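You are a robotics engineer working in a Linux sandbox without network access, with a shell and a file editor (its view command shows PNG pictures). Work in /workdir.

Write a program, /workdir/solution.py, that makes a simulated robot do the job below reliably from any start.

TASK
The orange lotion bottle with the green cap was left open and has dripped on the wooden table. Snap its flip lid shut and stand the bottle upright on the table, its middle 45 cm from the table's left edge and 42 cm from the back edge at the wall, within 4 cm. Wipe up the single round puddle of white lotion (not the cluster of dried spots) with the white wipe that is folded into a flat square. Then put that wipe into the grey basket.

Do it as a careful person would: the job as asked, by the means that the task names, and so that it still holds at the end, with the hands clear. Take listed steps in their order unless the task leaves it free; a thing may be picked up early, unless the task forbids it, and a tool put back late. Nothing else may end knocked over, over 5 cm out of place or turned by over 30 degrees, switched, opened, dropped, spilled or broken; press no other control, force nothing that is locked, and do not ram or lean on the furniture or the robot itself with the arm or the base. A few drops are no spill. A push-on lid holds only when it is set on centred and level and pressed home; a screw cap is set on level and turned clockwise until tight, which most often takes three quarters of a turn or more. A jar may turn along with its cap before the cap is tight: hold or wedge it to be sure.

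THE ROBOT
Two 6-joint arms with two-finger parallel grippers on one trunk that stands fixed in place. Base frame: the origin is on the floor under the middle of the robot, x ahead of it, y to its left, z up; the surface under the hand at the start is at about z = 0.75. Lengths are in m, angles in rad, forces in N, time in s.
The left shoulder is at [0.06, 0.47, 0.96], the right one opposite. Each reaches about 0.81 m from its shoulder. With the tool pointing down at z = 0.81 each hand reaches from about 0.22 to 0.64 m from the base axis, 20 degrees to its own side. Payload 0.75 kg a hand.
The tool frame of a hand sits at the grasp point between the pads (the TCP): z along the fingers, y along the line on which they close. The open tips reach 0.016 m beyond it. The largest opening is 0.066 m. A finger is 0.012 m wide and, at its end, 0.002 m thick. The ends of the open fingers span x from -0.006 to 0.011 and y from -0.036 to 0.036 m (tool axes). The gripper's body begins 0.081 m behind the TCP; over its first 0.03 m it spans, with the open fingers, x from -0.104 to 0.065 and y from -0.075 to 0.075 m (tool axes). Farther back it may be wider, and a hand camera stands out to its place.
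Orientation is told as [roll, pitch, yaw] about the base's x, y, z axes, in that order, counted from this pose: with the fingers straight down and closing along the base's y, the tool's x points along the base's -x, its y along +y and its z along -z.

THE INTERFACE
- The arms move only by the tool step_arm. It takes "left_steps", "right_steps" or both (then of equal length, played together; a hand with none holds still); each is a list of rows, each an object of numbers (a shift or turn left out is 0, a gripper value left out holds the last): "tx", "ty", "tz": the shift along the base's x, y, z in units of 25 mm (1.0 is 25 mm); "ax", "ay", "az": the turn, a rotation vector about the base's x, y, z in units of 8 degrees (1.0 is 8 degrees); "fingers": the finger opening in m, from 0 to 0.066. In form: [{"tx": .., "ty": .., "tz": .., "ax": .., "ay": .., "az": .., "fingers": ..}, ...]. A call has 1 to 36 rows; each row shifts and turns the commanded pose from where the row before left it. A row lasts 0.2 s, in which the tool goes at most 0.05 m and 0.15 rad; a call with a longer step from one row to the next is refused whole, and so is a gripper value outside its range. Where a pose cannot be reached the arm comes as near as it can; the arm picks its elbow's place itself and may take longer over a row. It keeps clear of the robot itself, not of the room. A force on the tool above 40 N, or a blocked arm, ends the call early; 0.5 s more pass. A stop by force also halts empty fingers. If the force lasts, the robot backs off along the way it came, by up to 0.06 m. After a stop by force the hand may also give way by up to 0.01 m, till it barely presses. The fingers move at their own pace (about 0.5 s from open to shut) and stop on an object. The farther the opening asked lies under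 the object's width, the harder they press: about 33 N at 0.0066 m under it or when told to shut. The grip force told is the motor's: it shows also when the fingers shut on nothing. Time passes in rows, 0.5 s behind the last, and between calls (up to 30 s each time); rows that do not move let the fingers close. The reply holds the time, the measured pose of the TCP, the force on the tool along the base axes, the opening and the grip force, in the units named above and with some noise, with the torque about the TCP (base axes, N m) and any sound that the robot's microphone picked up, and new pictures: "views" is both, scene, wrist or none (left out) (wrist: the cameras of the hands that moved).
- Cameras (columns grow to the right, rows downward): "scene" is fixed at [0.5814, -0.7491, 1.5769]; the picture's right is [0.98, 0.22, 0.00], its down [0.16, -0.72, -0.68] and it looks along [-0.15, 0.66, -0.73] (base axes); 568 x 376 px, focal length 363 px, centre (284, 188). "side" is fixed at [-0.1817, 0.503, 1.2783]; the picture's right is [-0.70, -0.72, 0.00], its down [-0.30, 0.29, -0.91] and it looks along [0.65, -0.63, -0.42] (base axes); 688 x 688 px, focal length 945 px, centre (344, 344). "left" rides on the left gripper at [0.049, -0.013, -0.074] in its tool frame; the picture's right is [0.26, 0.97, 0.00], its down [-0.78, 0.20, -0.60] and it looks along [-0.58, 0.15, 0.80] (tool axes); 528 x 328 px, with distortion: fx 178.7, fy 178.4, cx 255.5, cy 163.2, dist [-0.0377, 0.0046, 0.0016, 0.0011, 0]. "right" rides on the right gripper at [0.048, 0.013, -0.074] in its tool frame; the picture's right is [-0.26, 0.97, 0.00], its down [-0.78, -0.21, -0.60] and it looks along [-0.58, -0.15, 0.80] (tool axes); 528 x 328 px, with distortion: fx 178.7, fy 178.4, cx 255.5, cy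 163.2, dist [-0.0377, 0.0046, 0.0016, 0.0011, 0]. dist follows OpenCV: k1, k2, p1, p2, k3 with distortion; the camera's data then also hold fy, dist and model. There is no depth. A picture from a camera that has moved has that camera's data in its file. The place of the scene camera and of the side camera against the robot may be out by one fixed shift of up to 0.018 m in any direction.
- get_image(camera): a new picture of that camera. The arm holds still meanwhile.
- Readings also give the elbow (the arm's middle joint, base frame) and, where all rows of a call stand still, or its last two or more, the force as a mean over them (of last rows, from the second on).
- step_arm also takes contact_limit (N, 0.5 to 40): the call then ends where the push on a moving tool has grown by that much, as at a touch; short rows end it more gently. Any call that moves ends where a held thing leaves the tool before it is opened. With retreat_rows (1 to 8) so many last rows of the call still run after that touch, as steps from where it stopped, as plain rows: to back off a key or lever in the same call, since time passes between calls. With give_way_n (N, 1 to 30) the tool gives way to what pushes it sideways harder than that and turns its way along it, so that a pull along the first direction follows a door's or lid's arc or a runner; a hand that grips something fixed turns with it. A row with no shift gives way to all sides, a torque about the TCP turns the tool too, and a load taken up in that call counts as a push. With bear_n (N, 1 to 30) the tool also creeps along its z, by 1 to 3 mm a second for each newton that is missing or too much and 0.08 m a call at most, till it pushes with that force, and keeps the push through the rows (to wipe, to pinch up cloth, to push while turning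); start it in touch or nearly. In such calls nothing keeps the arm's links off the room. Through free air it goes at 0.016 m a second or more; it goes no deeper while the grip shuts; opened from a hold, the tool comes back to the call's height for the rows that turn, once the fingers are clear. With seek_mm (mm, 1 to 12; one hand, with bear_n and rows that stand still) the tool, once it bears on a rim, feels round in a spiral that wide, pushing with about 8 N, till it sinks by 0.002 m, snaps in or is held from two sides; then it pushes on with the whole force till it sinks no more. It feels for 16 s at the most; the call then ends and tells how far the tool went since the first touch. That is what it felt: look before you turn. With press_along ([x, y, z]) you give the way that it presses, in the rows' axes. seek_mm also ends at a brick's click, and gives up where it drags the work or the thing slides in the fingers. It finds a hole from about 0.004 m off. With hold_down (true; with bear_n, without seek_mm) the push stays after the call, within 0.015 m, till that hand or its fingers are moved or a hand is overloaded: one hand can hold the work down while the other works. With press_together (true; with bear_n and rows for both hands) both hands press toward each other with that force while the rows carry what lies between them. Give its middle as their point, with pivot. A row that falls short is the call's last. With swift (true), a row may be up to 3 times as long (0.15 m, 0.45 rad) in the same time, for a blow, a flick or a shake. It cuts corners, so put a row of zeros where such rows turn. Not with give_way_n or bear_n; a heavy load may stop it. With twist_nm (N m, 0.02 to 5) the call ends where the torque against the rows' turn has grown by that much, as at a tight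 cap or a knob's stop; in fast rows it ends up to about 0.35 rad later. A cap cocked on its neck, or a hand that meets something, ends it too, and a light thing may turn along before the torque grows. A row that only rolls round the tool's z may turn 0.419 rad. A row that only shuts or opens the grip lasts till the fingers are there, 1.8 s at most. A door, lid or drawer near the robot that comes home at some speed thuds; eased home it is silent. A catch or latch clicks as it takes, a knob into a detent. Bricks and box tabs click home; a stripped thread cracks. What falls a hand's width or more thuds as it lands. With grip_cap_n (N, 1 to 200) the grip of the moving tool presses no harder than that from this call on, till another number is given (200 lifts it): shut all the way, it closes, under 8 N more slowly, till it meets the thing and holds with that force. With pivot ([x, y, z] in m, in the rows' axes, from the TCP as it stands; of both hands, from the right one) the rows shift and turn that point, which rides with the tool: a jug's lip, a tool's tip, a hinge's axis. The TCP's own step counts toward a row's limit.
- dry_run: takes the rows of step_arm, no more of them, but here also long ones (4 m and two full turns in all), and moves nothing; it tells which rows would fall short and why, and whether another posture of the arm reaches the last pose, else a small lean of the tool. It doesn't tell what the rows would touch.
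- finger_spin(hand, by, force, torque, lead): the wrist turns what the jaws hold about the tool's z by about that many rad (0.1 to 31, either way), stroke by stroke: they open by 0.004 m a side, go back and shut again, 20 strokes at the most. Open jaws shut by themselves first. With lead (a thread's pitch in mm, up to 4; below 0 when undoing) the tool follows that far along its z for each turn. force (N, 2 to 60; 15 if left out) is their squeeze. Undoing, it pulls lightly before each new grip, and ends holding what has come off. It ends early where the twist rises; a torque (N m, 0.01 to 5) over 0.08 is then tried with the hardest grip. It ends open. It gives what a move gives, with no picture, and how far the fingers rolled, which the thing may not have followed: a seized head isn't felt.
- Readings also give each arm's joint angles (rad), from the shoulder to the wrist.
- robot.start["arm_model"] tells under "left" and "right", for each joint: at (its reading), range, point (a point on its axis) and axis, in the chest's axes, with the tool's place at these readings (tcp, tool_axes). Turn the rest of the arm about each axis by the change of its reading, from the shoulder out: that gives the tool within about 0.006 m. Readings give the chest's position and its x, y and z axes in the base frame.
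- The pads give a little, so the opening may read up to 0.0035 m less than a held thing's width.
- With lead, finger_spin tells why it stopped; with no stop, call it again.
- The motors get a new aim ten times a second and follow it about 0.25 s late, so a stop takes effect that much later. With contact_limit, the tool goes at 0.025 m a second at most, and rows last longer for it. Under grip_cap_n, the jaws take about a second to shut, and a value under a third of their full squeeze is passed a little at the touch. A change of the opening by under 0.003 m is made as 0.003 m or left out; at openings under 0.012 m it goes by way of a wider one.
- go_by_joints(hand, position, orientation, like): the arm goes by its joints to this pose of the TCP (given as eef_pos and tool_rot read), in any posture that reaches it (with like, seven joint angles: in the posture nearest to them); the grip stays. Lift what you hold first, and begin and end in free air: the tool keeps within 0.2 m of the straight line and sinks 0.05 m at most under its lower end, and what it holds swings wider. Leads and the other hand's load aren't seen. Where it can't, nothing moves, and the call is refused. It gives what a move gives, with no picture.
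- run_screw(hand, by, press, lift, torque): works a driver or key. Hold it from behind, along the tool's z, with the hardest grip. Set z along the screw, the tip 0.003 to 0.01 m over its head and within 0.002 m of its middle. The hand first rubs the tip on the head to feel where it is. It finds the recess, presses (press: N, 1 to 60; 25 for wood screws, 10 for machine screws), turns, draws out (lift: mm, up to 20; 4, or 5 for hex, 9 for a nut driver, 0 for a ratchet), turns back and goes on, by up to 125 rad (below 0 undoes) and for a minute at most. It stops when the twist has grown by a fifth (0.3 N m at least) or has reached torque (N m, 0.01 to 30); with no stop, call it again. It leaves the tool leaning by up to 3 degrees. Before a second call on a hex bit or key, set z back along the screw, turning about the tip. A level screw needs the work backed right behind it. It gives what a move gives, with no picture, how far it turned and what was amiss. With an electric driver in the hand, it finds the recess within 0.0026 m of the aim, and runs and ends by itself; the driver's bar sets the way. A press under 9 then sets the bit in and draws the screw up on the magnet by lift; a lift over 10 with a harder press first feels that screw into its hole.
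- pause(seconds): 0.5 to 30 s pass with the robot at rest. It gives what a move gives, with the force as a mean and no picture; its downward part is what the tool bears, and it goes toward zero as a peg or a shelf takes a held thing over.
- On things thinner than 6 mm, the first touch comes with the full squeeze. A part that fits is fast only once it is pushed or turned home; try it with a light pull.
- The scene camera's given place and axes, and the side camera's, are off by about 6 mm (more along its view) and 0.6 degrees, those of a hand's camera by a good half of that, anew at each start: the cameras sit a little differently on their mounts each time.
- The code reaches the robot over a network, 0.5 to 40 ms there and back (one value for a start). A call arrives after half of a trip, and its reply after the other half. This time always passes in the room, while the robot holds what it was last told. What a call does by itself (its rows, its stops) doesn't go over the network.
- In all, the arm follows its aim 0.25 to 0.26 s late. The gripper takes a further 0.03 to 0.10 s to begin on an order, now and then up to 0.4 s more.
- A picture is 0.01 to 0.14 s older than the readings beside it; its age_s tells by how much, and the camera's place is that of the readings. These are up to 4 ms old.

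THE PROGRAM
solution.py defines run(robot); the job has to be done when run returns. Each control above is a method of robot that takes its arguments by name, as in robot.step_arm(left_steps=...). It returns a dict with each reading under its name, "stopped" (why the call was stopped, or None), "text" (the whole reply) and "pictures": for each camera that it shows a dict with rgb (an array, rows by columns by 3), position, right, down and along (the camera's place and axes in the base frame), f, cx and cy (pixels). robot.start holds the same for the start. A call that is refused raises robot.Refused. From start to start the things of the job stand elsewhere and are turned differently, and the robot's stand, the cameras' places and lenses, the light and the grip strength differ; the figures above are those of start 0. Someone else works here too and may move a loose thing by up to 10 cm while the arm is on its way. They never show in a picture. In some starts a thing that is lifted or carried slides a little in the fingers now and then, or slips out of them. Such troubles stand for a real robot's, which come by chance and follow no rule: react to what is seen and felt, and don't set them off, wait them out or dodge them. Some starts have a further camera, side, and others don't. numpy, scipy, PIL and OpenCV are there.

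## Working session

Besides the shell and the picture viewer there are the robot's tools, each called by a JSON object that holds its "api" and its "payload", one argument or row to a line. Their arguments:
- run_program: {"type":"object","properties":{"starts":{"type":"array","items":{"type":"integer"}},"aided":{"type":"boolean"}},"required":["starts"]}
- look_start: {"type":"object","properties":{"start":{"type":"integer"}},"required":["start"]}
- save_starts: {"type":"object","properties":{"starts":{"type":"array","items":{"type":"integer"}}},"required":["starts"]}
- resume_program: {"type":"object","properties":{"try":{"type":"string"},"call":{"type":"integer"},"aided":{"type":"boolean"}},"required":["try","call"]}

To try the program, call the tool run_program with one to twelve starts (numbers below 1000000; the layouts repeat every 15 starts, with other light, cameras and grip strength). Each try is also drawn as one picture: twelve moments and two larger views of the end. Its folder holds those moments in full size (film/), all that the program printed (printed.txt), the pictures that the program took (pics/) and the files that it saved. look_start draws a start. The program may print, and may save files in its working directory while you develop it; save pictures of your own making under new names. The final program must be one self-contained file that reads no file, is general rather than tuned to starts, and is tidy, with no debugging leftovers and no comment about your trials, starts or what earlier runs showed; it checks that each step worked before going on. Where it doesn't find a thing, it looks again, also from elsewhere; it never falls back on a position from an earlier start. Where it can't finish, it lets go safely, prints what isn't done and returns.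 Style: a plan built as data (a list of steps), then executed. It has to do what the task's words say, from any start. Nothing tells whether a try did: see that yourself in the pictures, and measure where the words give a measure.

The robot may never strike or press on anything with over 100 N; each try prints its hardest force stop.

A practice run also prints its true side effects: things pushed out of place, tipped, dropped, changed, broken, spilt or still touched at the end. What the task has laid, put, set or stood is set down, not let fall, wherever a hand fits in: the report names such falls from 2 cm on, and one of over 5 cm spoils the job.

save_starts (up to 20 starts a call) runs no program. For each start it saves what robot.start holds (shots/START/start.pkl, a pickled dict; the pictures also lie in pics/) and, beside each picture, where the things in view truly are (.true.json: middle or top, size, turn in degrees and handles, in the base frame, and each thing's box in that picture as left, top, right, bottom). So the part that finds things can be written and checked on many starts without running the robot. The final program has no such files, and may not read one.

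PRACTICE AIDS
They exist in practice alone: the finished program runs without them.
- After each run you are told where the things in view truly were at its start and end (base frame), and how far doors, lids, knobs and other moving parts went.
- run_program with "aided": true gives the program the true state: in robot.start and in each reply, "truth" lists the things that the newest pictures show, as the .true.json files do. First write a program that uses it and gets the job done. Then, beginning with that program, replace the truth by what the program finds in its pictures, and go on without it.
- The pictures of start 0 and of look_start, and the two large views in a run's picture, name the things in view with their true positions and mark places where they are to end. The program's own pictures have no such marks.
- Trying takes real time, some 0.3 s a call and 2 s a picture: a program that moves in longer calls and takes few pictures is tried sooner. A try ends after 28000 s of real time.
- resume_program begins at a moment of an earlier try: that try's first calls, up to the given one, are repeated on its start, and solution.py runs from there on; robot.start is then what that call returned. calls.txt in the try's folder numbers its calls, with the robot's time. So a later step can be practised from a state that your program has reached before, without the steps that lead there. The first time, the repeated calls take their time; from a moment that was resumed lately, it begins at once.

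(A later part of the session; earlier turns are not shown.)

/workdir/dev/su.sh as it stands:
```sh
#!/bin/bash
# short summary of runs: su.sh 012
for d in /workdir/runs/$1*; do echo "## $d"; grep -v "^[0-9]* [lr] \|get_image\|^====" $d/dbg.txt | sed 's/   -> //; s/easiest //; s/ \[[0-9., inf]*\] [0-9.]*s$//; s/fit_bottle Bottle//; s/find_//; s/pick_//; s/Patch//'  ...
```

```bash
cd /workdir/dev; ls; ./su.sh 015; grep -n stopped ../runs/015_start59/dbg.txt | head
```

```text
b1.py
b2.py
c1.py
c10.py
c11.py
c2.py
c3.py
c4.py
c5.py
c6.py
c7.py
c8.py
c9.py
cam.py
d1.py
dbg.py
dbg2.py
e1.py
e2.py
e3.py
e4.py
ed.py
f1.py
g1.py
head.py
k1.py
k2.py
k3.py
k4.py
k5.py
kin.py
l1.py
l2.py
lib.py
m1.py
m2.py
m3.py
m4.py
m5.py
mk.sh
mkd.sh
p1_core.py
p2_find.py
p2b_find.py
p3_rig.py
p4_job.py
pl.py
pl2.py
reg.py
rl.py
sh.py
su.sh
t1.py
t2.py
v1.py
w1.py
w2.py
w3.py
w4.py
x1.py
x2.py
x3.py
## /workdir/runs/015_start1006
goal [0.58   0.0458 0.75  ];([0.3851 0.1056] yaw 134 lid 100 m 0.77);basket Box([ 0.57 -0.3 ] 78);wipe ([ 0.3452 -0.0436] [0.081 0.085] 0.92);puddle ([ 0.2834 -0.1832] [0.056 0.074] 0.78);take the bottle 3 0.0;([0.386  0.1015] yaw 135 lid 100 m 0.71);([0.3859 0.1024] yaw 138 lid 100 m 0.68);carry the bottle 1 0.0;([0.3325 0.0559] yaw 86 lid 100 m 0.90);carry the bottle 1 0.0;([0.5779 0.045 ] yaw 125 lid 0 m 0.79);take the wipe 1 0.03;wipe ([ 0.3453 -0.0435] [0.08  0.081] 0.93);reach the puddle 1 0.03;lotion 0 pts;reach into the basket 1 0.01;basket_has_moved False;([0.5783 0.0441] yaw 124 lid 0 m 0.80);!!!! All steps are done.;cal [7, 6] calls 131 t None;

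## /workdir/runs/015_start123456
goal [0.5763 0.0488 0.75  ];([0.3709 0.0797] yaw 5 lid 100 m 0.70);basket Box([ 0.66 -0.25] 171);wipe ([ 0.3406 -0.0398] [0.081 0.085] 0.91);puddle ([ 0.2794 -0.179 ] [0.054 0.072] 0.82);take the bottle 1 0.0;([0.3721 0.0765] yaw 2 lid 100 m 0.73);([0.3703 0.0767] yaw 0 lid 100 m 0.74);carry the bottle 1 0.0;([0.3288 0.0597] yaw -105 lid 100 m 0.77);carry the bottle 1 0.0;([0.576  0.0498] yaw -64 lid 0 m 0.79);take the wipe 1 0.03;wipe ([ 0.3422 -0.0377] [0.08  0.081] 0.93);reach the puddle 1 0.03;lotion 0 pts;reach into the basket 765 0.4;basket_has_moved False;([0.5768 0.0501] yaw 118 lid 0 m 0.77);!!!! All steps are done.;cal [7, 6] calls 139 t None;

106 r t=182 n=15 [ 261.7 -165.8  769.8] right hand out of reach, approached as far as the arm can: row 9 (row 9: the arm would meet the robot's body; short by 0.006 m and 0.0 rad)"]
## /workdir/runs/015_start2019
goal [0.5556 0.0564 0.75  ];([0.4061 0.1405] yaw -36 lid 100 m 0.77);basket Box([ 0.555 -0.19 ] 72);wipe ([ 0.334  -0.0344] [0.08  0.083] 0.94);puddle ([ 0.2752 -0.1737] [0.056 0.074] 0.78);take the bottle 1 0.0;([0.4057 0.1404] yaw -30 lid 100 m 0.83);([0.4057 0.1404] yaw -30 lid 100 m 0.82);carry the bottle 1 0.0;([0.3448 0.0557] yaw -98 lid 100 m 0.86);carry the bottle 6 0.0;([0.5623 0.0658] yaw -60 lid 0 m 0.89);take the wipe 1 0.03;wipe ([ 0.3343 -0.0333] [0.08 0.08] 0.93);reach the puddle 1 0.03;lotion 0 pts;reach into the basket 14 0.04;basket_has_moved False;([0.5624 0.0671] yaw 123 lid 0 m 0.91);!!!! All steps are done.;cal [6, 6] calls 134 t None;

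## /workdir/runs/015_start43
goal [0.5795 0.1013 0.75  ];([0.3687 0.2022] yaw -80 lid 100 m 0.67);basket Box([ 0.69 -0.12] 3);wipe ([0.3417 0.0114] [0.081 0.083] 0.94);puddle ([ 0.281  -0.1281] [0.056 0.074] 0.78);take the bottle 1 0.0;([0.3686 0.2001] yaw -78 lid 100 m 0.79);([0.3686 0.2001] yaw -78 lid 100 m 0.78);carry the bottle 1 0.0;([0.302  0.1012] yaw -102 lid 100 m 0.76);carry the bottle 1 0.0;([0.5785 0.0999] yaw -59 lid 0 m 0.77);take the wipe 6 0.08;wipe ([0.3418 0.0109] [0.081 0.082] 0.91);reach the puddle 1 0.03;lotion 0 pts;reach into the basket 733 0.75;basket_has_moved False;([0.5771 0.1017] yaw 122 lid 0 m 0.76);!!!! All steps are done.;cal [7, 6] calls 130 t None;

## /workdir/runs/015_start52
goal [0.5685 0.1035 0.75  ];([0.3211 0.1797] yaw 65 lid 100 m 0.77);basket Box([ 0.675 -0.205] 129);wipe ([0.3381 0.0118] [0.08  0.083] 0.94);puddle ([ 0.2775 -0.1268] [0.056 0.076] 0.76);take the bottle 1 0.0;([0.3202 0.1792] yaw 66 lid 100 m 0.75);([0.3216 0.1812] yaw 65 lid 100 m 0.74);carry the bottle 1 0.0;([0.3485 0.0969] yaw 77 lid 100 m 0.93);carry the bottle 1 0.0;([0.5705 0.0996] yaw 121 lid 0 m 0.78);take the wipe 6 0.06;wipe ([0.3383 0.011 ] [0.081 0.082] 0.89);reach the puddle 1 0.03;lotion 1 pts;reach into the basket 763 0.54;basket_has_moved False;([0.5712 0.101 ] yaw 126 lid 0 m 0.77);!!!! All steps are done.;cal [7, 6] calls 133 t None;

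## /workdir/runs/015_start59
goal [0.5814 0.1003 0.75  ];([0.3709 0.155 ] yaw -56 lid 100 m 0.72);basket Box([ 0.68  -0.225] 144);wipe ([0.3425 0.0105] [0.08  0.083] 0.92);puddle ([ 0.2817 -0.1282] [0.054 0.074] 0.79);take the bottle 1 0.0;([0.3716 0.1552] yaw -56 lid 100 m 0.76);([0.3714 0.155 ] yaw -55 lid 100 m 0.74);carry the bottle 1 0.0;([0.3284 0.0984] yaw -92 lid 100 m 0.80);carry the bottle 1 0.0;([0.5824 0.0995] yaw -56 lid 0 m 0.83);take the wipe 6 0.09;wipe ([0.3427 0.0101] [0.08 0.08] 0.92);reach the puddle 1 0.03;lotion 0 pts;reach into the basket 2 0.07;basket_has_moved False;([0.5824 0.0987] yaw 125 lid 0 m 0.84);!!!! All steps are done.;cal [7, 6] calls 141 t None;

107 r t=178 n=15 [ 265.5 -143.3  766.8] stopped in row 9 (right hand): the force on the tool passed its limit at 40 N (the readings are from after the stop); the commanded pose is now the measured one
## /workdir/runs/015_start654320
goal [0.5724 0.0056 0.75  ];([0.3508 0.0832] yaw -28 lid 100 m 0.78);basket Box([ 0.725 -0.34 ] 6);wipe ([ 0.3393 -0.0871] [0.08  0.082] 0.94);puddle ([ 0.28   -0.2279] [0.056 0.074] 0.78);take the bottle 1 0.0;([0.3513 0.0812] yaw -25 lid 100 m 0.83);([0.3501 0.0827] yaw -24 lid 100 m 0.83);carry the bottle 1 0.0;([0.3289 0.0419] yaw -98 lid 100 m 0.83);carry the bottle 20 0.2;([0.5741 0.0181] yaw -28 lid 0 m 0.85);take the wipe 1 0.03;wipe ([ 0.3397 -0.0871] [0.08 0.08] 0.94);reach the puddle 1 0.03;lotion 0 pts;reach into the basket 769 0.4;basket_has_moved False;([0.5732 0.0181] yaw -24 lid 0 m 0.87);!!!! All steps are done.;cal [7, 6] calls 129 t None;

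## /workdir/runs/015_start77777
goal [0.5761 0.0497 0.75  ];([0.4522 0.0848] yaw -90 lid 100 m 0.74);basket Box([ 0.605 -0.2  ] 9);wipe ([ 0.3421 -0.0402] [0.08  0.082] 0.94);puddle ([ 0.2813 -0.1787] [0.056 0.076] 0.75);take the bottle 1 0.0;([0.4512 0.0839] yaw -89 lid 100 m 0.79);([0.4507 0.0837] yaw -87 lid 100 m 0.74);carry the bottle 1 0.0;([0.3359 0.0575] yaw -99 lid 100 m 0.79);carry the bottle 1 0.0;([0.5757 0.0508] yaw -65 lid 0 m 0.81);take the wipe 1 0.03;wipe ([ 0.3427 -0.0393] [0.08  0.081] 0.94);reach the puddle 1 0.03;lotion 0 pts;reach into the basket 764 0.31;basket_has_moved False;([0.5763 0.0521] yaw 120 lid 0 m 0.81);!!!! All steps are done.;cal [7, 6] calls 136 t None;

128:107 r t=178 n=15 [ 265.5 -143.3  766.8] tilt 8.0 yaw 46.9 roll -0.1 q [-6. 29. 16.] F [4.1, 14.2, -0.7] w 0.0029 5.2 {'bear_n': 3} ['stopped in row 9 (right hand): the force on the tool passed its limit at 40 N (the readings are from after the stop); the commanded pose is now the measured one']
```

```bash
cd /workdir/dev; wc -l p1_core.py p2_find.py p2b_find.py p3_rig.py p4_job.py; cat p1_core.py p2_find.py
```

```text
  436 p1_core.py
  110 p2_find.py
  197 p2b_find.py
  153 p3_rig.py
  540 p4_job.py
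 1436 total
"""Shut the lotion bottle, stand it at its place, wipe up the puddle and put the wipe away.

The job is the list PLAN at the end of this file. Lengths are in m, and all places are in the
base frame. The arms' readings are some degrees off, so the program first matches the wood grain
in the hand cameras against the scene camera, and learns from that where the hands truly are.
"""
from dataclasses import dataclass
from itertools import cycle, product
from typing import Callable

import cv2
import numpy as np
from scipy import ndimage
from scipy.optimize import least_squares, minimize
from scipy.spatial.transform import Rotation

FROM_LEFT, FROM_BACK = 0.45, 0.42   # the bottle's place, from the table's edges
LEFT, RIGHT = HANDS = ("left", "right")
TABLE = 0.75                    # height of the table top
UP = np.array([0.0, 0.0, 1.0])
DOWN = np.diag([-1.0, 1.0, -1.0])   # tool axes with the fingers straight down
OPEN = 0.066                    # widest opening of the fingers
TIP = 0.016                     # the finger ends reach this far beyond the TCP
TIP_CORNERS = np.array([[0.0075, -0.0345, TIP], [0.0075, 0.0345, TIP]])  # open, camera side
JOINT_PLAY = np.radians([0.15, 0.85, 0.5, 0.05, 0.3, 0.1])  # lead that friction takes up


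class Trouble(Exception):
    """A step did not work out."""


# ---------------------------------------------------------------- geometry

def turn(vector):
    """Rotation matrix of a rotation vector."""
    return cv2.Rodrigues(np.asarray(vector, float))[0]


def turn_between(start, end):
    """Rotation vector, in base axes, that takes one orientation to another."""
    return Rotation.from_matrix(end @ start.T).as_rotvec()


def heading(yaw):
    return np.array([np.cos(yaw), np.sin(yaw), 0.0])


def bearing(vector):
    return float(np.arctan2(vector[1], vector[0]))


def wrap(angle):
    return (angle + np.pi) % (2 * np.pi) - np.pi


def aim(yaw, tilt):
    """Tool axes for fingers that lean from straight down toward yaw and close level."""
    return turn(UP * yaw) @ turn([0.0, -tilt, 0.0]) @ DOWN


def at_height(point, z):
    return np.array([point[0], point[1], z])


def gap(a, b):
    """Distance between two places as seen from above."""
    return float(np.hypot(a[0] - b[0], a[1] - b[1]))


def between(poses, stride, swing):
    """The poses along a chain of straight moves, at most a stride and a swing apart."""
    for (p0, r0), (p1, r1) in zip(poses, poses[1:]):
        spin = turn_between(r0, r1)
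        count = int(np.ceil(max(np.linalg.norm(p1 - p0) / stride,
                                np.linalg.norm(spin) / swing, 1)))
        for part in np.arange(1, count + 1) / count:
            yield p0 + (p1 - p0) * part, turn(spin * part) @ r0


class Arm:
    """Kinematics of one arm, with what has been learned about its errors."""

    def __init__(self, start, hand):
        model = start["arm_model"][hand]
        chest, origin = np.array(start["chest axes"], float).T, start["chest position"]
        self.hand = hand
        self.used = [i for i, (low, high) in enumerate(model["range"]) if high > low]
        self.rest = np.array(model["at"])[self.used]
        self.limits = np.array(model["range"])[self.used].T
        self.points = np.array(model["point"])[self.used] @ chest.T + origin
        axes = np.array(model["axis"])[self.used] @ chest.T
        self.axes = axes / np.linalg.norm(axes, axis=1, keepdims=True)
        self.tcp = chest @ model["tcp"] + origin
        self.tool = Rotation.from_matrix(chest @ np.array(model["tool_axes"]).T).as_matrix()
        self.shoulder = self.points[1]
        self.joints = self.read(start)
        self.offsets = np.zeros(6)  # true joint angles less their readings
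        self.lead = np.zeros(6)     # how far the command runs ahead of the readings

    def read(self, reply):
        return np.array(reply[self.hand + "_joint angles"])[self.used]

    def chain(self, joints):
        """The TCP, the tool axes, and a point on and the way of each joint's axis."""
        rotation, shift, points, axes = np.eye(3), np.zeros(3), [], []
        for point, axis, angle in zip(self.points, self.axes, joints - self.rest):
            points.append(rotation @ point + shift)
            axes.append(rotation @ axis)
            step = turn(axis * angle)
            shift = shift + rotation @ (point - step @ point)
            rotation = rotation @ step
        return rotation @ self.tcp + shift, rotation @ self.tool, np.array(points), np.array(axes)

    def pose(self, joints=None):
        """True pose of the TCP at these readings (the present ones if left out)."""
        return self.chain((self.joints if joints is None else joints) + self.offsets)[:2]

    def solve(self, place, axes, joints):
        """Readings near the given ones that bring the TCP truly to a pose, or None."""
        for _ in range(40):
            now, now_axes, points, ways = self.chain(joints + self.offsets)
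            miss = np.r_[place - now, 0.2 * cv2.Rodrigues(axes @ now_axes.T)[0].ravel()]
            if np.linalg.norm(miss) < 1e-4:
                return joints
            slope = np.vstack([np.cross(ways, now - points).T, 0.2 * ways.T])
            step = slope.T @ np.linalg.solve(slope @ slope.T + 2e-5 * np.eye(6), miss)
            joints = np.clip(joints + step * min(1.0, 0.4 / np.abs(step).max()), *self.limits)
        return None

    def posture(self, place, axes, bend=1):
        """Readings for a pose with the wrist bent down (1) or up (-1), or None."""
        waist = wrap(bearing(place - self.shoulder) - bearing(self.tcp - self.shoulder))
        waist = self.rest[0] + waist * self.axes[0][2]
        for roll in (0.0, 1.3, -1.3):
            joints = self.solve(place, axes, np.array([waist, 0.2, 1.6, roll, bend, -roll]))
            if joints is not None and joints[4] * bend > 0:
                return joints
        return None

    def stretch(self, joints):
        """Distance from the shoulder to the wrist."""
        return float(np.linalg.norm(self.chain(joints)[2][4] - self.shoulder))


# ---------------------------------------------------------------- pictures

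class Picture:
    """A camera picture, the camera's pose, and colours freed of the camera's colour cast."""

    WOOD = 0.39     # redness, log(red / green), to which the wood is normalised

    def __init__(self, camera, data, joints=None):
        self.camera, self.joints, self.rgb = camera, joints, data["rgb"]
        self.told_place = np.array(data["position"], float)
        axes = np.array([data["right"], data["down"], data["along"]], float).T
        self.told_axes = Rotation.from_matrix(axes).as_matrix()
        self.place, self.axes = self.told_place, self.told_axes
        self.lens = np.array([[data["f"], 0, data["cx"]],
                              [0, data.get("fy", data["f"]), data["cy"]], [0, 0, 1.0]])
        self.warp = np.array(data.get("dist", np.zeros(5)), float)
        logs = np.log(cv2.GaussianBlur(self.rgb.astype(np.float32), (0, 0), 0.7) + 8)
        red, self.yellow = logs[..., 0] - logs[..., 1], logs[..., 1] - logs[..., 2]
        woody = (red > 0.2) & (red < 0.58) & (self.yellow > 0.6)
        self.red = red + (self.WOOD - np.median(red[woody]) if woody.sum() > 300 else 0.0)
        self.light = np.exp(logs[..., 1]) - 8
        wood = ((np.abs(self.red - self.WOOD) < 0.09) & (self.yellow > 0.5)).astype(np.uint8)
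        for operation in (cv2.MORPH_OPEN, cv2.MORPH_CLOSE):
            wood = cv2.morphologyEx(wood, operation, np.ones((3, 3)))
        self.wood = wood
        self.light /= np.median(self.light[wood > 0]) if wood.any() else 90.0
        self.lit = self.light > 0.42    # the robot is darker than this
        self.pale = (self.light > 0.65) & (self.yellow < 0.45) & (np.abs(self.red) < 0.2)

    def pixels(self, points):
        """Columns and rows of points; far outside the picture for those behind the camera."""
        local = (np.asarray(points, float) - self.place) @ self.axes
        depth = np.maximum(local[..., 2], 1e-3)
        u, v = local[..., 0] / depth, local[..., 1] / depth
        square = np.minimum(u * u + v * v, 5.0)
        k1, k2, p1, p2, k3 = self.warp
        bend = 1 + square * (k1 + square * (k2 + square * k3))
        u, v = (u * bend + np.clip(2 * p1 * u * v + p2 * (square + 2 * u * u), -0.1, 0.1),
                v * bend + np.clip(p1 * (square + 2 * v * v) + 2 * p2 * u * v, -0.1, 0.1))
        return np.stack([u, v], -1) * np.diag(self.lens)[:2] + self.lens[:2, 2]

    def rays(self, pixels):
        """Lines of sight of pixels, in the camera's axes."""
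        flat = cv2.undistortPointsIter(np.asarray(pixels, float).reshape(-1, 1, 2), self.lens,
                                       self.warp, None, None, (3, 20, 1e-6)).reshape(-1, 2)
        return np.c_[flat, np.ones(len(flat))]

    def points(self, pixels, z=TABLE):
        """Where the lines of sight of pixels meet the level z."""
        return land(self.rays(pixels), self.place, self.axes, z)

    def sample(self, layer, points):
        """Values of a layer of this picture at points; 0 outside the picture."""
        return look_up(layer.astype(np.float32), self.pixels(points))

    def sharpness(self, points):
        """Pixels to the square metre on level ground at points."""
        ways = points - self.place
        return self.lens[0, 0] ** 2 * np.abs(ways[..., 2]) / np.linalg.norm(ways, axis=-1) ** 3


def land(rays, place, axes, z=TABLE):
    ways = rays @ axes.T
    return place + ways * ((z - place[2]) / np.minimum(ways[:, 2], -1e-3))[:, None]


def look_up(layer, pixels):
    return ndimage.map_coordinates(layer, [pixels[..., 1], pixels[..., 0]], np.float32, order=1)


class TopView:
    """A grid over the table as seen from above: x runs along the rows' index, y across."""

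    def __init__(self, low, high, cell, z=TABLE):
        self.low, self.cell = np.array(low, float), cell
        x, y = np.meshgrid(*(np.arange(a, b, cell) for a, b in zip(low, high)), indexing="ij")
        self.points = np.stack([x, y, np.full_like(x, z)], -1)

    def pixels(self, points):
        return ((points[..., :2] - self.low) / self.cell)[..., ::-1]

    def places(self, pixels):
        return np.asarray(pixels, float)[..., ::-1] * self.cell + self.low


# ---------------------------------------------------------------- calibration

GRAIN_VIEW = TopView((0.15, -0.8), (1.05, 0.65), 0.002)


def grain(picture):
    """The wood's grain as seen from above, and where the picture shows it."""
    pixels = picture.pixels(GRAIN_VIEW.points)
    inside = cv2.erode(picture.wood, np.ones((5, 5)), borderValue=0)
    reach = ((GRAIN_VIEW.points - picture.place) ** 2).sum(-1)
    sharp = reach < 0.009 * picture.lens[0, 0] * (picture.place[2] - TABLE)
    seen = ((look_up(inside, pixels) > 0.99) & sharp).astype(np.float32)
    shade = look_up(np.log(picture.rgb[..., :2].sum(-1) + 16.0), pixels) * seen
    fine, coarse = (cv2.GaussianBlur(shade, (0, 0), size)
                    / np.maximum(cv2.GaussianBlur(seen, (0, 0), size), 1e-3) for size in (0.8, 4))
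    detail = (fine - coarse) * seen
    spread = 4.5 * np.median(np.abs(detail[seen > 0])) if seen.any() else 1.0
    return (3 * np.tanh(detail / spread)).astype(np.float32), seen


def nudge(picture, change):
    """The camera's pose after a turn (first three numbers) and a shift (last three)."""
    return picture.place + change[3:], turn(change[:3]) @ picture.axes


def match_roughly(picture, reference, span, random):
    """Searches for the camera pose at which the picture's grain falls on the reference."""
    size, roam = 24, 40
    detail, seen = grain(picture)
    padded = np.pad(reference, roam)
    centres, fits = [], []
    for i in range(0, seen.shape[0] - size, size):
        for j in range(0, seen.shape[1] - size, size):
            if seen[i:i + size, j:j + size].mean() > 0.5:
                fit = cv2.matchTemplate(padded[i:i + size + 2 * roam, j:j + size + 2 * roam],
                                        detail[i:i + size, j:j + size], cv2.TM_CCORR)
                fits.append(np.pad(fit[1:-1, 1:-1], 1))
                centres.append(GRAIN_VIEW.points[i + size // 2, j + size // 2])
    if len(fits) < 8:
        return
    exact, centres = np.array(fits), np.array(centres)
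    soft = ndimage.gaussian_filter(ndimage.maximum_filter(exact, (1, 3, 3)), (0, 0.8, 0.8))

    def score(changes, maps):
        ways = (centres - picture.place) @ Rotation.from_rotvec(changes[:, :3]).inv().as_matrix()
        places = (picture.place + changes[:, 3:])[:, None]
        reach = (TABLE - places[..., 2:]) / np.minimum(ways[..., 2:], -1e-3)
        cells = (places + ways * reach - centres)[..., :2] / GRAIN_VIEW.cell
        cells = np.clip(np.rint(cells) + roam, 0, 2 * roam).astype(int)
        return maps[np.arange(len(centres)), cells[..., 0], cells[..., 1]].sum(1)

    changes = random.uniform(-1, 1, (20000, 6)) * span
    scores = score(changes, soft)
    stride = np.r_[np.radians([1, 1, 1]), 0.006, 0.008, 0.006]
    for keep, scale, maps in ((400, 1, soft), (200, 0.6, soft), (100, 0.4, soft),
                              (50, 0.25, exact), (20, 0.15, exact)):
        steps = random.normal(size=(keep, 40, 6)) * stride * scale
        steps[:, 0] = 0
        steps[..., 3:5] += steps[..., 1::-1] * [0.9, -0.9] * (picture.place[2] - TABLE)
        changes = changes[np.argsort(-scores)[:keep], None] + steps
        scores = score(changes.reshape(-1, 6), maps).reshape(keep, -1)
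        changes, scores = changes[np.arange(keep), scores.argmax(1)], scores.max(1)
    picture.place, picture.axes = nudge(picture, changes[scores.argmax()])


def match_finely(picture, reference, covered):
    """Refines the camera's pose on the grain. Gives the correlation and the matched points."""
    slopes = np.gradient(reference)[::-1]
    for _ in range(2):
        detail, seen = grain(picture)
        both = (seen * covered)[::2, ::2] > 0
        if both.sum() < 1500:
            return 0.0, None
        rays = (GRAIN_VIEW.points[::2, ::2][both] - picture.place) @ picture.axes
        own = detail[::2, ::2][both]
        for _ in range(10):
            cells = GRAIN_VIEW.pixels(land(rays, picture.place, picture.axes))
            other = look_up(reference, cells)
            slope = np.stack([look_up(layer, cells) for layer in slopes], -1)
            moved = [GRAIN_VIEW.pixels(land(rays, *nudge(picture, 1e-4 * way)))
                     for way in np.eye(6)]
            effect = (1e4 * (np.array(moved) - cells) * slope).sum(-1).T
            miss = own * (own @ other) / (own @ own) - other
            change = np.linalg.lstsq(effect, miss, rcond=None)[0]
            picture.place, picture.axes = nudge(picture, 1.6 * change)
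    agreement = own @ other / max(np.linalg.norm(own) * np.linalg.norm(other), 1e-6)
    return float(agreement), land(rays, picture.place, picture.axes)


def find_finger_corners(pictures):
    """Pixels of the open fingers' end corners: they stay dark in all of a hand's pictures."""
    bright = np.max([cv2.GaussianBlur(p.rgb.max(-1).astype(np.float32), (0, 0), 0.6)
                     for p in pictures], 0)
    dark = cv2.resize(bright, None, fx=4, fy=4) < 0.55 * np.median(bright[:100])
    labels = ndimage.label(dark)[0]
    corners, width = [], dark.shape[1]
    for side, strip in ((1, labels[400:, width // 4:width // 3]),
                        (-1, labels[400:, -width // 3:-width // 4])):
        if not strip.any():
            return None
        rows, columns = np.nonzero(labels == np.bincount(strip[strip > 0]).argmax())
        near = (side == 1) == (pictures[0].camera == "left")
        reach = side * columns * (1.0 if near else 0.25) - rows
        reach[side * (columns - width / 2) > 0] = -np.inf
        end = reach > reach.max() - 1
        corners.append((np.array([columns[end].mean(), rows[end].mean()]) + 0.5) / 4 - 0.5)
    return np.array(corners)


class Calibration:
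    """The errors of the scene camera, of the joint readings and of the hand cameras' mounts."""

    HAND_SPREAD = [0.02] * 3 + [0.06] * 3 + [0.006] * 3 + [0.007] * 3
    SPREAD = np.array([0.008] * 3 + [0.013] * 3 + HAND_SPREAD * 2)

    def __init__(self, arms, start):
        self.arms, self.errors = arms, np.zeros(30)
        self.random = np.random.default_rng(0)
        self.mounts, self.corners, self.ties, self.pictures = {}, {}, {}, []
        self.scene = Picture("scene", start["pictures"]["scene"])
        for hand, arm in arms.items():
            picture, (place, axes) = Picture(hand, start["pictures"][hand]), arm.pose()
            self.mounts[hand] = (picture.place - place) @ axes, axes.T @ picture.axes

    def part(self, errors, hand):
        return errors[6:18] if hand == "left" else errors[18:]

    def mount(self, errors, hand):
        own, (place, axes) = self.part(errors, hand), self.mounts[hand]
        return place + own[9:], turn(own[6:9]) @ axes

    def camera_pose(self, errors, picture):
        if picture.camera == "scene":
            return picture.told_place + errors[3:6], turn(errors[:3]) @ picture.told_axes
        joints = picture.joints + self.part(errors, picture.camera)[:6]
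        place, axes = self.arms[picture.camera].chain(joints)[:2]
        mount_place, mount_axes = self.mount(errors, picture.camera)
        return place + axes @ mount_place, axes @ mount_axes

    def correct(self, picture):
        picture.place, picture.axes = self.camera_pose(self.errors, picture)
        return picture

    def tie_misses(self, errors, picture):
        own_rays, scene_rays = self.ties[picture]
        own = land(own_rays, *self.camera_pose(errors, picture))
        return (own - land(scene_rays, *self.camera_pose(errors, self.scene)))[:, :2]

    def fit(self):
        def misses(errors):
            parts = [errors / self.SPREAD]
            parts += [self.tie_misses(errors, picture) / 0.002 for picture in self.ties]
            for hand, rays in self.corners.items():
                place, axes = self.mount(errors, hand)
                local = (TIP_CORNERS - place) @ axes
                parts.append((local / local[:, 2:] - rays)[:, :2] / 0.002)
            return np.concatenate([part.ravel() for part in parts])

        self.errors = least_squares(misses, self.errors, loss="soft_l1", x_scale=0.01,
                                    max_nfev=15).x
        for hand, arm in self.arms.items():
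            arm.offsets = self.part(self.errors, hand)[:6]
        for picture in self.pictures:
            self.correct(picture)

    def tie(self, picture, reference, covered, spans):
        """Ties a hand's picture to the scene camera, searching ever wider till it matches."""
        best = 0.0
        self.ties.pop(picture, None)
        for span in spans:
            self.correct(picture)
            for share in (1.0, 0.3) if span else ():
                match_roughly(picture, reference, span * share * np.repeat([0.12, 0.035], 3),
                              self.random)
            agreement, points = match_finely(picture, reference, covered)
            if agreement > max(best, 0.55):
                best, points = agreement, self.random.choice(points, 16)
                self.ties[picture] = [(points - p.place) @ p.axes for p in (picture, self.scene)]
            if best > 0.7:
                break
        self.correct(picture)

    def learn(self, pictures):
        """Takes in pictures of the scene camera and of open, empty hands."""
        self.pictures += [self.correct(picture) for picture in pictures]
        wrist = [picture for picture in self.pictures if picture.camera in HANDS]
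        for hand in {picture.camera for picture in wrist}:
            own = [picture for picture in wrist if picture.camera == hand]
            corners = find_finger_corners(own)
            if corners is not None:
                self.corners[hand] = own[0].rays(corners)
        for spans in ((1, 1, 1), (0, 0.3)):
            self.correct(self.scene)
            layers = [grain(picture) for picture in self.pictures if picture.camera == "scene"]
            count = sum(seen for _, seen in layers)
            reference = sum(detail for detail, _ in layers) / np.maximum(count, 1)
            for picture in wrist:
                self.tie(picture, reference, count > 0, spans)
            self.fit()
        for picture in list(self.ties):
            if np.abs(self.tie_misses(self.errors, picture)).mean() > 0.003:
                del self.ties[picture]
        self.fit()

    def matched(self, hand):
        """How many of a hand's pictures agree with what has been learned."""
        return sum(picture.camera == hand for picture in self.ties)


# ---------------------------------------------------------------- finding the bottle

def oval(z, long, short):
    angles = np.linspace(0, 2 * np.pi, 20, endpoint=False)
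    return np.c_[long * np.cos(angles), short * np.sin(angles), np.full(20, z)]


# The bottle's own axes: x along its broad side, y toward the hinge, z up from its foot.
BODY = np.vstack([oval(0.0, 0.025, 0.013), oval(0.006, 0.0275, 0.0155),
                  oval(0.110, 0.027, 0.0145)])
CAP = np.vstack([oval(0.110, 0.027, 0.014), oval(0.127, 0.023, 0.0135)])
LID = np.vstack([oval(0.127, 0.022, 0.014), oval(0.133, 0.021, 0.013)])
HINGE = np.array([0.0, 0.014, 0.127])
LID_OPEN = np.radians(100)


@dataclass
class Bottle:
    foot: np.ndarray
    yaw: float
    lid: float          # how far the lid stands open
    match: float = 0.0  # share of the outline seen in the right colours, less that in wrong ones

    def point(self, along, behind, up):
        return self.foot + turn(UP * self.yaw) @ [along, behind, up]

    def parts(self):
        lid = (LID - HINGE) @ turn([-self.lid, 0, 0]).T + HINGE
        return [part @ turn(UP * self.yaw).T + self.foot for part in (BODY, CAP, lid)]


def bottle_colours(picture):
    """How much each pixel speaks for (1) or against (-1) the orange body and the green cap."""
    orange = np.clip((picture.red - 0.53) / 0.08, -1, 1)
    green = np.clip((0.01 - picture.red) / 0.08, -1, 1)
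    dull = np.clip((95 - picture.rgb.max(-1).astype(np.float32)) / 25, 0, 1)
    dull *= np.clip((0.6 - picture.yellow) / 0.15, 0, 1)
    pale = np.clip((picture.light - 1) / 0.33, 0, 1) * np.clip((picture.red + 0.12) / 0.06, 0, 1)
    return (np.maximum(orange, dull - 1).astype(np.float32),
            np.maximum(np.minimum(green, 1 - 1.7 * pale), 1.1 * dull - 1).astype(np.float32))


class BottleView:
    """The part of a picture round the bottle, resampled for drawing outlines into it."""

    SIZE, SPAN = 160, 0.22

    def __init__(self, picture, colours, centre):
        self.place, way = picture.place, centre - picture.place
        self.axes = Rotation.align_vectors([way], [UP])[0].as_matrix()
        self.zoom = self.SIZE / self.SPAN * np.linalg.norm(way)
        rows, columns = (np.mgrid[:self.SIZE, :self.SIZE] - self.SIZE / 2) / self.zoom
        points = self.place + np.stack([columns, rows, np.ones_like(rows)], -1) @ self.axes.T
        self.orange, self.green = (picture.sample(layer, points) for layer in colours)

    def cover(self, points):
        local = (points - self.place) @ self.axes
        pixels = local[:, :2] / np.maximum(local[:, 2:], 0.01) * self.zoom + self.SIZE / 2
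        mask = np.zeros((self.SIZE, self.SIZE), np.uint8)
        cv2.fillConvexPoly(mask, cv2.convexHull((16 * pixels).astype(np.int32)), 1, shift=4)
        return mask > 0

    def weigh(self, parts):
        """The evidence under the outline, and how much there is to see of it."""
        body, top = self.cover(parts[0]), self.cover(parts[1]) | self.cover(parts[2])
        values = np.r_[self.orange[body & ~top], self.green[top]]
        return values.sum(), np.abs(values).sum()


def fit_bottle(pictures, guess, any_yaw=False):
    """The standing bottle near a guess whose outline fits the pictures best."""
    views = [BottleView(p, bottle_colours(p), guess.point(0, 0, 0.075)) for p in pictures]
    views = [view for view in views if (view.orange > 0.5).sum() + (view.green > 0.5).sum() > 50]

    def bottle(v):
        return Bottle(guess.foot + 0.005 * np.r_[v[:2], 0], wrap(guess.yaw + 0.2 * v[2]), guess.lid)

    def weigh(v):
        parts = bottle(v).parts()
        return np.sum([view.weigh(parts) for view in views] or [(0, 0)], 0)

    def improve(v, calls):
        simplex = np.vstack([v, v + np.eye(3)])
        return minimize(lambda v: -weigh(v)[0], v, method="Nelder-Mead", options={
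            "initial_simplex": simplex, "maxfev": calls, "xatol": 0.04, "fatol": 5})

    turns = np.arange(6) * np.pi / 3 / 0.2 if any_yaw else [0.0]
    tries = [improve(np.array([0.0, 0.0, t]), 50) for t in turns]
    best = improve(min(tries, key=lambda result: result.fun).x, 120).x
    found, (score, seen) = bottle(best), weigh(best)
    found.match = score / max(seen, 1500)
    return found


def find_bottle(pictures, lid):
    """The standing bottle anywhere on the table, or None."""
    grid = TopView((0.2, -0.4), (0.85, 0.55), 0.006).points
    score = 0
    for picture in pictures:
        orange, green = bottle_colours(picture)
        body = np.mean([picture.sample(orange, grid + z * UP)
                        for z in (0.01, 0.03, 0.05, 0.07, 0.09)], 0)
        score += np.maximum(body, -0.3) + 0.5 * np.maximum(
            picture.sample(green, grid + 0.12 * UP), -0.3) * (body > -0.5)
    score = cv2.GaussianBlur(score, (0, 0), 1)
    guess = Bottle(grid[np.unravel_index(score.argmax(), score.shape)], 0.0, lid)
    found = fit_bottle(pictures, guess, any_yaw=True)
    return found if found.match > 0.5 else None
```

```bash
cd /workdir/dev; cat p2b_find.py p3_rig.py
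```

```text
# ---------------------------------------------------------------- finding the other things

BASKET_HALF = np.array([0.1755, 0.132])
BASKET_RIM = TABLE + 0.077
BASKET_FLOOR = TABLE + 0.006
WIPE_SIDE = 0.075


@dataclass
class Box:
    """Something that stands on the table and has to be kept clear of."""
    centre: np.ndarray
    yaw: float
    half: np.ndarray
    top: float

    def outside(self, points):
        """How far points lie outside its outline, seen from above; negative within it."""
        beyond = np.abs(((points - self.centre) @ turn(UP * self.yaw))[..., :2]) - self.half
        return np.linalg.norm(np.maximum(beyond, 0), axis=-1) + np.minimum(beyond.max(-1), 0)

    def clearance(self, points):
        return float(np.maximum(self.outside(points), points[..., 2] - self.top).min())

    def hides(self, points, eye):
        rise = (eye - points) * (self.top - points[..., 2:]) / (eye[2] - points[..., 2:])
        return np.any([self.outside(points + part * rise) < 0 for part in (0.1, 0.5, 1)], 0)


@dataclass
class Patch:
    """Something white that lies flat on the wood."""
    points: np.ndarray
    area: float
    sides: np.ndarray   # of the smallest rectangle round it, the shorter one first
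    witnesses: int      # how many hand cameras' pictures show it white with wood all round

    @property
    def centre(self):
        return self.points.mean(0)

    @property
    def fill(self):
        return self.area / (self.sides[0] * self.sides[1])


def vote(pictures, points, yes, no, screen=None):
    """The share of the views that say yes at points, the sharper views weighing more."""
    ayes = noes = 0
    for picture in pictures:
        weight = picture.sharpness(points)
        if screen:
            weight *= ~screen.hides(points, picture.place)
        ayes = ayes + weight * picture.sample(yes(picture), points)
        noes = noes + weight * picture.sample(no(picture), points)
    return ayes / (ayes + noes + 100)


def fit_edge(along, across):
    """Slope and offset of the line that most samples lie on, or None if few of them do."""
    if len(along) < 20:
        return None
    lines = [np.polyfit(along[[i, j]], across[[i, j]], 1)
             for i in range(0, len(along), 4) for j in range(i + 12, len(along), 4)]
    near = max((np.abs(np.polyval(line, along) - across) < 0.005 for line in lines), key=np.sum)
    return np.polyfit(along[near], across[near], 1) if near.mean() > 0.35 else None


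def find_goal(pictures):
    """The place at the given distances from the table's left and back edges, or None."""
    view = TopView((0.2, -0.3), (1.3, 0.9), 0.003)
    wood = vote(pictures, view.points, lambda p: p.wood, lambda p: p.lit & (p.wood == 0)) > 0.5
    labels = ndimage.label(ndimage.binary_opening(wood, iterations=2))[0]
    if not labels.any():
        return None
    table = labels == np.bincount(labels[labels > 0]).argmax()
    x, y = view.points[:, 0, 0], view.points[0, :, 1]
    leftmost = np.where(table, y, -np.inf).max(1) + view.cell / 2
    hindmost = np.where(table, x[:, None], -np.inf).max(0) + view.cell / 2
    rows = np.isfinite(leftmost)
    left = fit_edge(x[rows], leftmost[rows])
    if left is None:
        return None
    columns = np.isfinite(hindmost) & (y > np.polyval(left, 0.8) - 0.55)
    back = fit_edge(y[columns], hindmost[columns])
    if back is None or abs(left[0] + back[0]) > 0.08:
        return None
    offsets = [left[1] - FROM_LEFT * np.hypot(1, left[0]),
               back[1] - FROM_BACK * np.hypot(1, back[0])]
    return np.r_[np.linalg.solve([[-left[0], 1], [1, -back[0]]], offsets), TABLE]


def find_basket(pictures):
    """The basket: the place where its rim hides the wood from all cameras. Or None."""
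    view = TopView((0.1, -0.75), (1.1, 0.35), 0.005, BASKET_RIM - 0.005)
    wood = np.minimum(sum(p.sample(p.wood, view.points) for p in pictures), 1)
    offsets = TopView((-0.25, -0.25), (0.251, 0.251), view.cell).points
    best = (0.0, None)
    for yaw in np.radians(np.arange(0, 180, 3)):
        outside = Box(np.zeros(3), yaw, BASKET_HALF - 0.02, 0).outside(offsets) - 0.02
        border, inner = (outside > 0) & (outside < 0.015), (outside < 0) & (outside > -0.06)
        score = cv2.filter2D(wood, -1, border / border.sum() - 2.0 * inner / inner.sum(),
                             borderType=cv2.BORDER_CONSTANT)
        if score.max() > best[0]:
            centre = view.points[np.unravel_index(score.argmax(), score.shape)]
            best = (score.max(), Box(at_height(centre, TABLE), yaw, BASKET_HALF, BASKET_RIM))
    return best[1] if best[0] > 0.3 else None


def basket_has_moved(pictures, basket):
    """Whether a camera sees wood where the basket's rim should hide it."""
    points = TopView(basket.centre[:2] - 0.22, basket.centre[:2] + 0.22, 0.005, BASKET_RIM).points
    inside = points[basket.outside(points) < -0.02]
    return max(picture.sample(picture.wood, inside).mean() for picture in pictures) > 0.06


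def basket_floor(pictures, basket):
    """Places on the basket's floor, and how far each is from the walls and from what lies in it."""
    view = TopView(basket.centre[:2] - 0.22, basket.centre[:2] + 0.22, 0.005, BASKET_FLOOR + 0.008)

    def filled(picture):
        return (picture.light > 1.25) | (picture.yellow < -0.05)

    taken = vote(pictures, view.points, filled, lambda p: p.lit & ~filled(p)) > 0.4
    taken, outside = ndimage.binary_closing(taken, iterations=3), basket.outside(view.points)
    room = ndimage.distance_transform_edt(~taken & (outside < -0.025)) * view.cell
    chosen = outside[::4, ::4] < -0.055
    return view.points[::4, ::4][chosen], room[::4, ::4][chosen]


def changed_area(before, after, basket, near):
    """How much of the basket's inside round a place differs between two pictures of one camera."""
    view = TopView(near[:2] - 0.05, near[:2] + 0.05, 0.003, BASKET_FLOOR + 0.01)
    points = view.points[basket.outside(view.points) < -0.02]
    old, new = (np.log(p.sample(p.light, points) + 0.1) for p in (before, after))
    return (np.abs(new - old) > 0.2).sum() * view.cell ** 2


def find_patches(pictures, basket):
    """The white patches on the wood outside the basket."""
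    view = TopView((0.16, -0.75), (0.85, 0.5), 0.002, TABLE + 0.002)
    white = vote(pictures, view.points, lambda p: p.pale, lambda p: p.wood, basket) > 0.5
    labels, count = ndimage.label(ndimage.binary_fill_holes(ndimage.binary_opening(white)))
    patches = []
    for label in range(1, count + 1):
        inside = labels == label
        points, beyond = view.points[inside], ndimage.distance_transform_edt(~inside) * view.cell
        ring = view.points[(beyond > 0.005) & (beyond < 0.011)]
        witnesses = sum(min(p.sample(p.pale, points).mean(), p.sample(p.wood, ring).mean()) > 0.7
                        for p in pictures if p.camera in HANDS)
        sides = np.sort(cv2.minAreaRect(points[:, :2].astype(np.float32))[1]) + view.cell
        patches.append(Patch(points, len(points) * view.cell ** 2, sides, witnesses))
    return patches


def pick_wipe(patches):
    """The patch that is a square of the folded wipe's size, or None."""
    def oddness(patch):
        return np.abs(patch.sides / WIPE_SIDE - 1).max() + 2 * (1 - patch.fill)

    return min((patch for patch in patches if oddness(patch) < 0.55), key=oddness, default=None)


def pick_crumpled_wipe(patches, near, puddle):
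    """The patch nearest to a place that can be the wipe in any shape, or None."""
    def is_puddle(patch):
        return gap(patch.centre, puddle.centre) < 0.01 and patch.area < 1.2 * puddle.area

    found = [patch for patch in patches if 0.0008 < patch.area < 0.012 and patch.fill > 0.5
             and patch.centre[0] > 0.2 and gap(patch.centre, near) < 0.16]
    return min(found, key=lambda patch: (is_puddle(patch), gap(patch.centre, near)), default=None)


def pick_puddle(patches, wipe):
    """The round patch that lies by itself, not in a cluster, or None."""
    others = [patch for patch in patches if patch is not wipe]

    def company(patch):
        return sum(gap(other.centre, patch.centre) < 0.11 and other.area > 5e-5
                   for other in others if other is not patch)

    rounds = [patch for patch in others if 0.0008 < patch.area < 0.007 and patch.witnesses >= 2
              and patch.sides[0] > 0.6 * patch.sides[1] and 0.7 < patch.fill < 0.88
              and company(patch) < 2]
    return min(rounds, key=lambda patch: company(patch) - patch.witnesses, default=None)


def find_lotion(pictures, puddle):
    """The places round the puddle where all of the pictures show lotion on the wood."""
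    view = TopView(puddle.centre[:2] - 0.06, puddle.centre[:2] + 0.06, 0.0015)
    milky = [(p.light > 0.8) & (p.yellow < 0.62 * np.median(p.yellow[p.wood > 0]))
             for p in pictures]
    seen = [ndimage.binary_dilation(picture.sample(layer, view.points) > 0.5)
            for picture, layer in zip(pictures, milky)]
    return view.points[ndimage.binary_erosion(np.all(seen, 0))]


# ---------------------------------------------------------------- moving

ROW_KEYS = ("tx", "ty", "tz", "ax", "ay", "az")
ROW_UNITS = np.array([0.025] * 3 + [np.radians(8)] * 3)
CLEAR = 0.98    # a TCP at this height is above all that stands on the table
HIGH = 1.02     # and from this height the arm may swing by its joints
STILL = [{"tx": 0.0}]


def rows_for(shift, spin=(0, 0, 0), count=1):
    """At least count equal rows that add up to a shift and a turn."""
    count = int(np.ceil(max(np.linalg.norm(shift) / 0.048, np.linalg.norm(spin) / 0.145, count)))
    return [dict(zip(ROW_KEYS, (np.r_[shift, spin] / ROW_UNITS / count).tolist()))
            for _ in range(count)]


class Rig:
    """The robot, moved by true poses and with the joints' friction allowed for."""

    def __init__(self, robot):
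        self.robot, self.reply = robot, robot.start
        self.arms = {hand: Arm(robot.start, hand) for hand in HANDS}
        self.calibration = Calibration(self.arms, robot.start)
        self.heard = ""

    def place(self, hand):
        return self.arms[hand].pose()[0]

    def axes(self, hand):
        return self.arms[hand].pose()[1]

    def opening(self, hand):
        return self.reply[hand + "_gripper_width"]

    def pictures(self, reply):
        return [self.calibration.correct(
                    Picture(name, data, self.arms[name].read(reply) if name in HANDS else None))
                for name, data in reply["pictures"].items() if name in HANDS + ("scene",)]

    def take_in(self, hand, reply):
        """Notes the readings of a reply. Gives whether the call ran to its end."""
        self.reply = reply
        for arm in self.arms.values():
            arm.joints = arm.read(reply)
        self.heard += "".join(line for line in reply["text"].splitlines() if "heard" in line)
        if reply["stopped"] or "out of reach" in reply["text"]:
            self.arms[hand].lead = np.zeros(6)
            return False
        return True

    def play(self, hand, rows, **options):
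        """Plays rows of any number. Gives whether all of them ran."""
        calls = (self.robot.step_arm(**{hand + "_steps": rows[first:first + 36]}, **options)
                 for first in range(0, len(rows), 36))
        return all(self.take_in(hand, reply) for reply in calls)

    def swing(self, hand, joints):
        """Goes by the joints to a posture, in free air."""
        arm = self.arms[hand]
        place, axes = arm.chain(joints)[:2]
        like = np.array(self.reply[hand + "_joint angles"], float)
        like[arm.used] = joints
        orientation = Rotation.from_matrix(axes @ DOWN).as_euler("xyz")
        self.take_in(hand, self.robot.go_by_joints(
            hand=hand, position=place.tolist(), orientation=orientation.tolist(),
            like=like.tolist()))
        arm.lead = np.clip(joints - arm.joints, -JOINT_PLAY, JOINT_PLAY)

    def look(self, hand, scene=False):
        """A picture of a hand's camera, and one of the scene camera if asked for."""
        self.play(hand, STILL, views="both" if scene else "wrist")
        found = {picture.camera: picture for picture in self.pictures(self.reply)}
        return [found[hand], found["scene"]] if scene else [found[hand]]

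    def look_scene(self):
        return self.pictures(self.robot.get_image(camera="scene"))

    def grip(self, hand, opening, **options):
        self.play(hand, [{"fingers": float(opening)}], **options)
        return self.opening(hand)

    def track(self, hand, poses, stride=0.035, swing=0.12, joints=None):
        """The readings along straight moves through poses, or None where there is no way."""
        arm, track = self.arms[hand], []
        joints = arm.joints if joints is None else joints
        for pose in between([arm.pose(joints)] + list(poses), stride, swing):
            joints = arm.solve(*pose, joints)
            if joints is None:
                return None
            track.append(joints)
        return track

    def move(self, hand, poses, stride=0.035, **options):
        """Goes through poses. Each joint is led by its play, so that friction leaves no lag."""
        arm, track = self.arms[hand], self.track(hand, poses, stride)
        if track is None:
            raise Trouble(f"the {hand} hand cannot reach {np.round(poses[-1][0], 2)}")
        joints, lead, rows = arm.joints, arm.lead, []
        before = arm.chain(joints + lead)
        for goal in track:
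            lead = np.clip(lead + 8 * (goal - joints), -JOINT_PLAY, JOINT_PLAY)
            joints, after = goal, arm.chain(goal + lead)
            rows += rows_for(after[0] - before[0], turn_between(before[1], after[1]))
            before = after
        if not self.play(hand, rows, **options):
            return False
        arm.lead = np.clip(joints + lead - arm.joints, -JOINT_PLAY, JOINT_PLAY)
        return True

    def go(self, hand, place, axes=None, via=(), stride=0.035, within=0.003, tries=4):
        """Goes to a pose in free air, and corrects till the TCP is within that distance."""
        axes = self.axes(hand) if axes is None else axes
        poses = list(via) + [(place, axes)]
        for _ in range(tries):
            if not self.move(hand, poses, stride):
                raise Trouble(f"the {hand} hand was stopped on its way")
            slant = np.linalg.norm(turn_between(self.axes(hand), axes))
            if np.linalg.norm(self.place(hand) - place) < within and slant < 6 * within:
                break
            poses, stride = poses[-1:], min(stride, 0.01)

    def travel(self, hand, place, axes, within=0.01):
        """Goes to a pose by way of the clear height."""
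        here, here_axes = self.arms[hand].pose()
        via = [(at_height(point, CLEAR), turned) for point, turned
               in ((here, here_axes), (place, axes)) if point[2] < CLEAR - 0.01]
        self.go(hand, place, axes, via, within=within)

    def withdraw(self, hand):
        """Backs away along the fingers, then rises to where the arm may swing."""
        arm = self.arms[hand]
        place, axes = arm.pose()
        if place[2] >= CLEAR:
            return
        back = place - (0.06 if place[2] < 0.86 else 0.0) * axes[:, 2]
        via = [(back, axes), (at_height(back, max(back[2], 0.91)), axes)]
        for pull in (0.0, 0.04, 0.08, 0.12):
            top = at_height(back, HIGH) - pull * heading(bearing(back - arm.shoulder))
            track = self.track(hand, via + [(top, axes)])
            if track and arm.stretch(track[-1]) < 0.55:
                break
        self.go(hand, top, axes, via, stride=0.02, within=0.02)

    def fly(self, hand, place, axes):
        """Goes to a high pose with the wrist bent down, from any posture."""
        self.withdraw(hand)
        arm = self.arms[hand]
        if arm.joints[4] > 0.3:
            self.move(hand, [(place, axes)])
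        else:
            self.swing(hand, arm.posture(place, axes))
```

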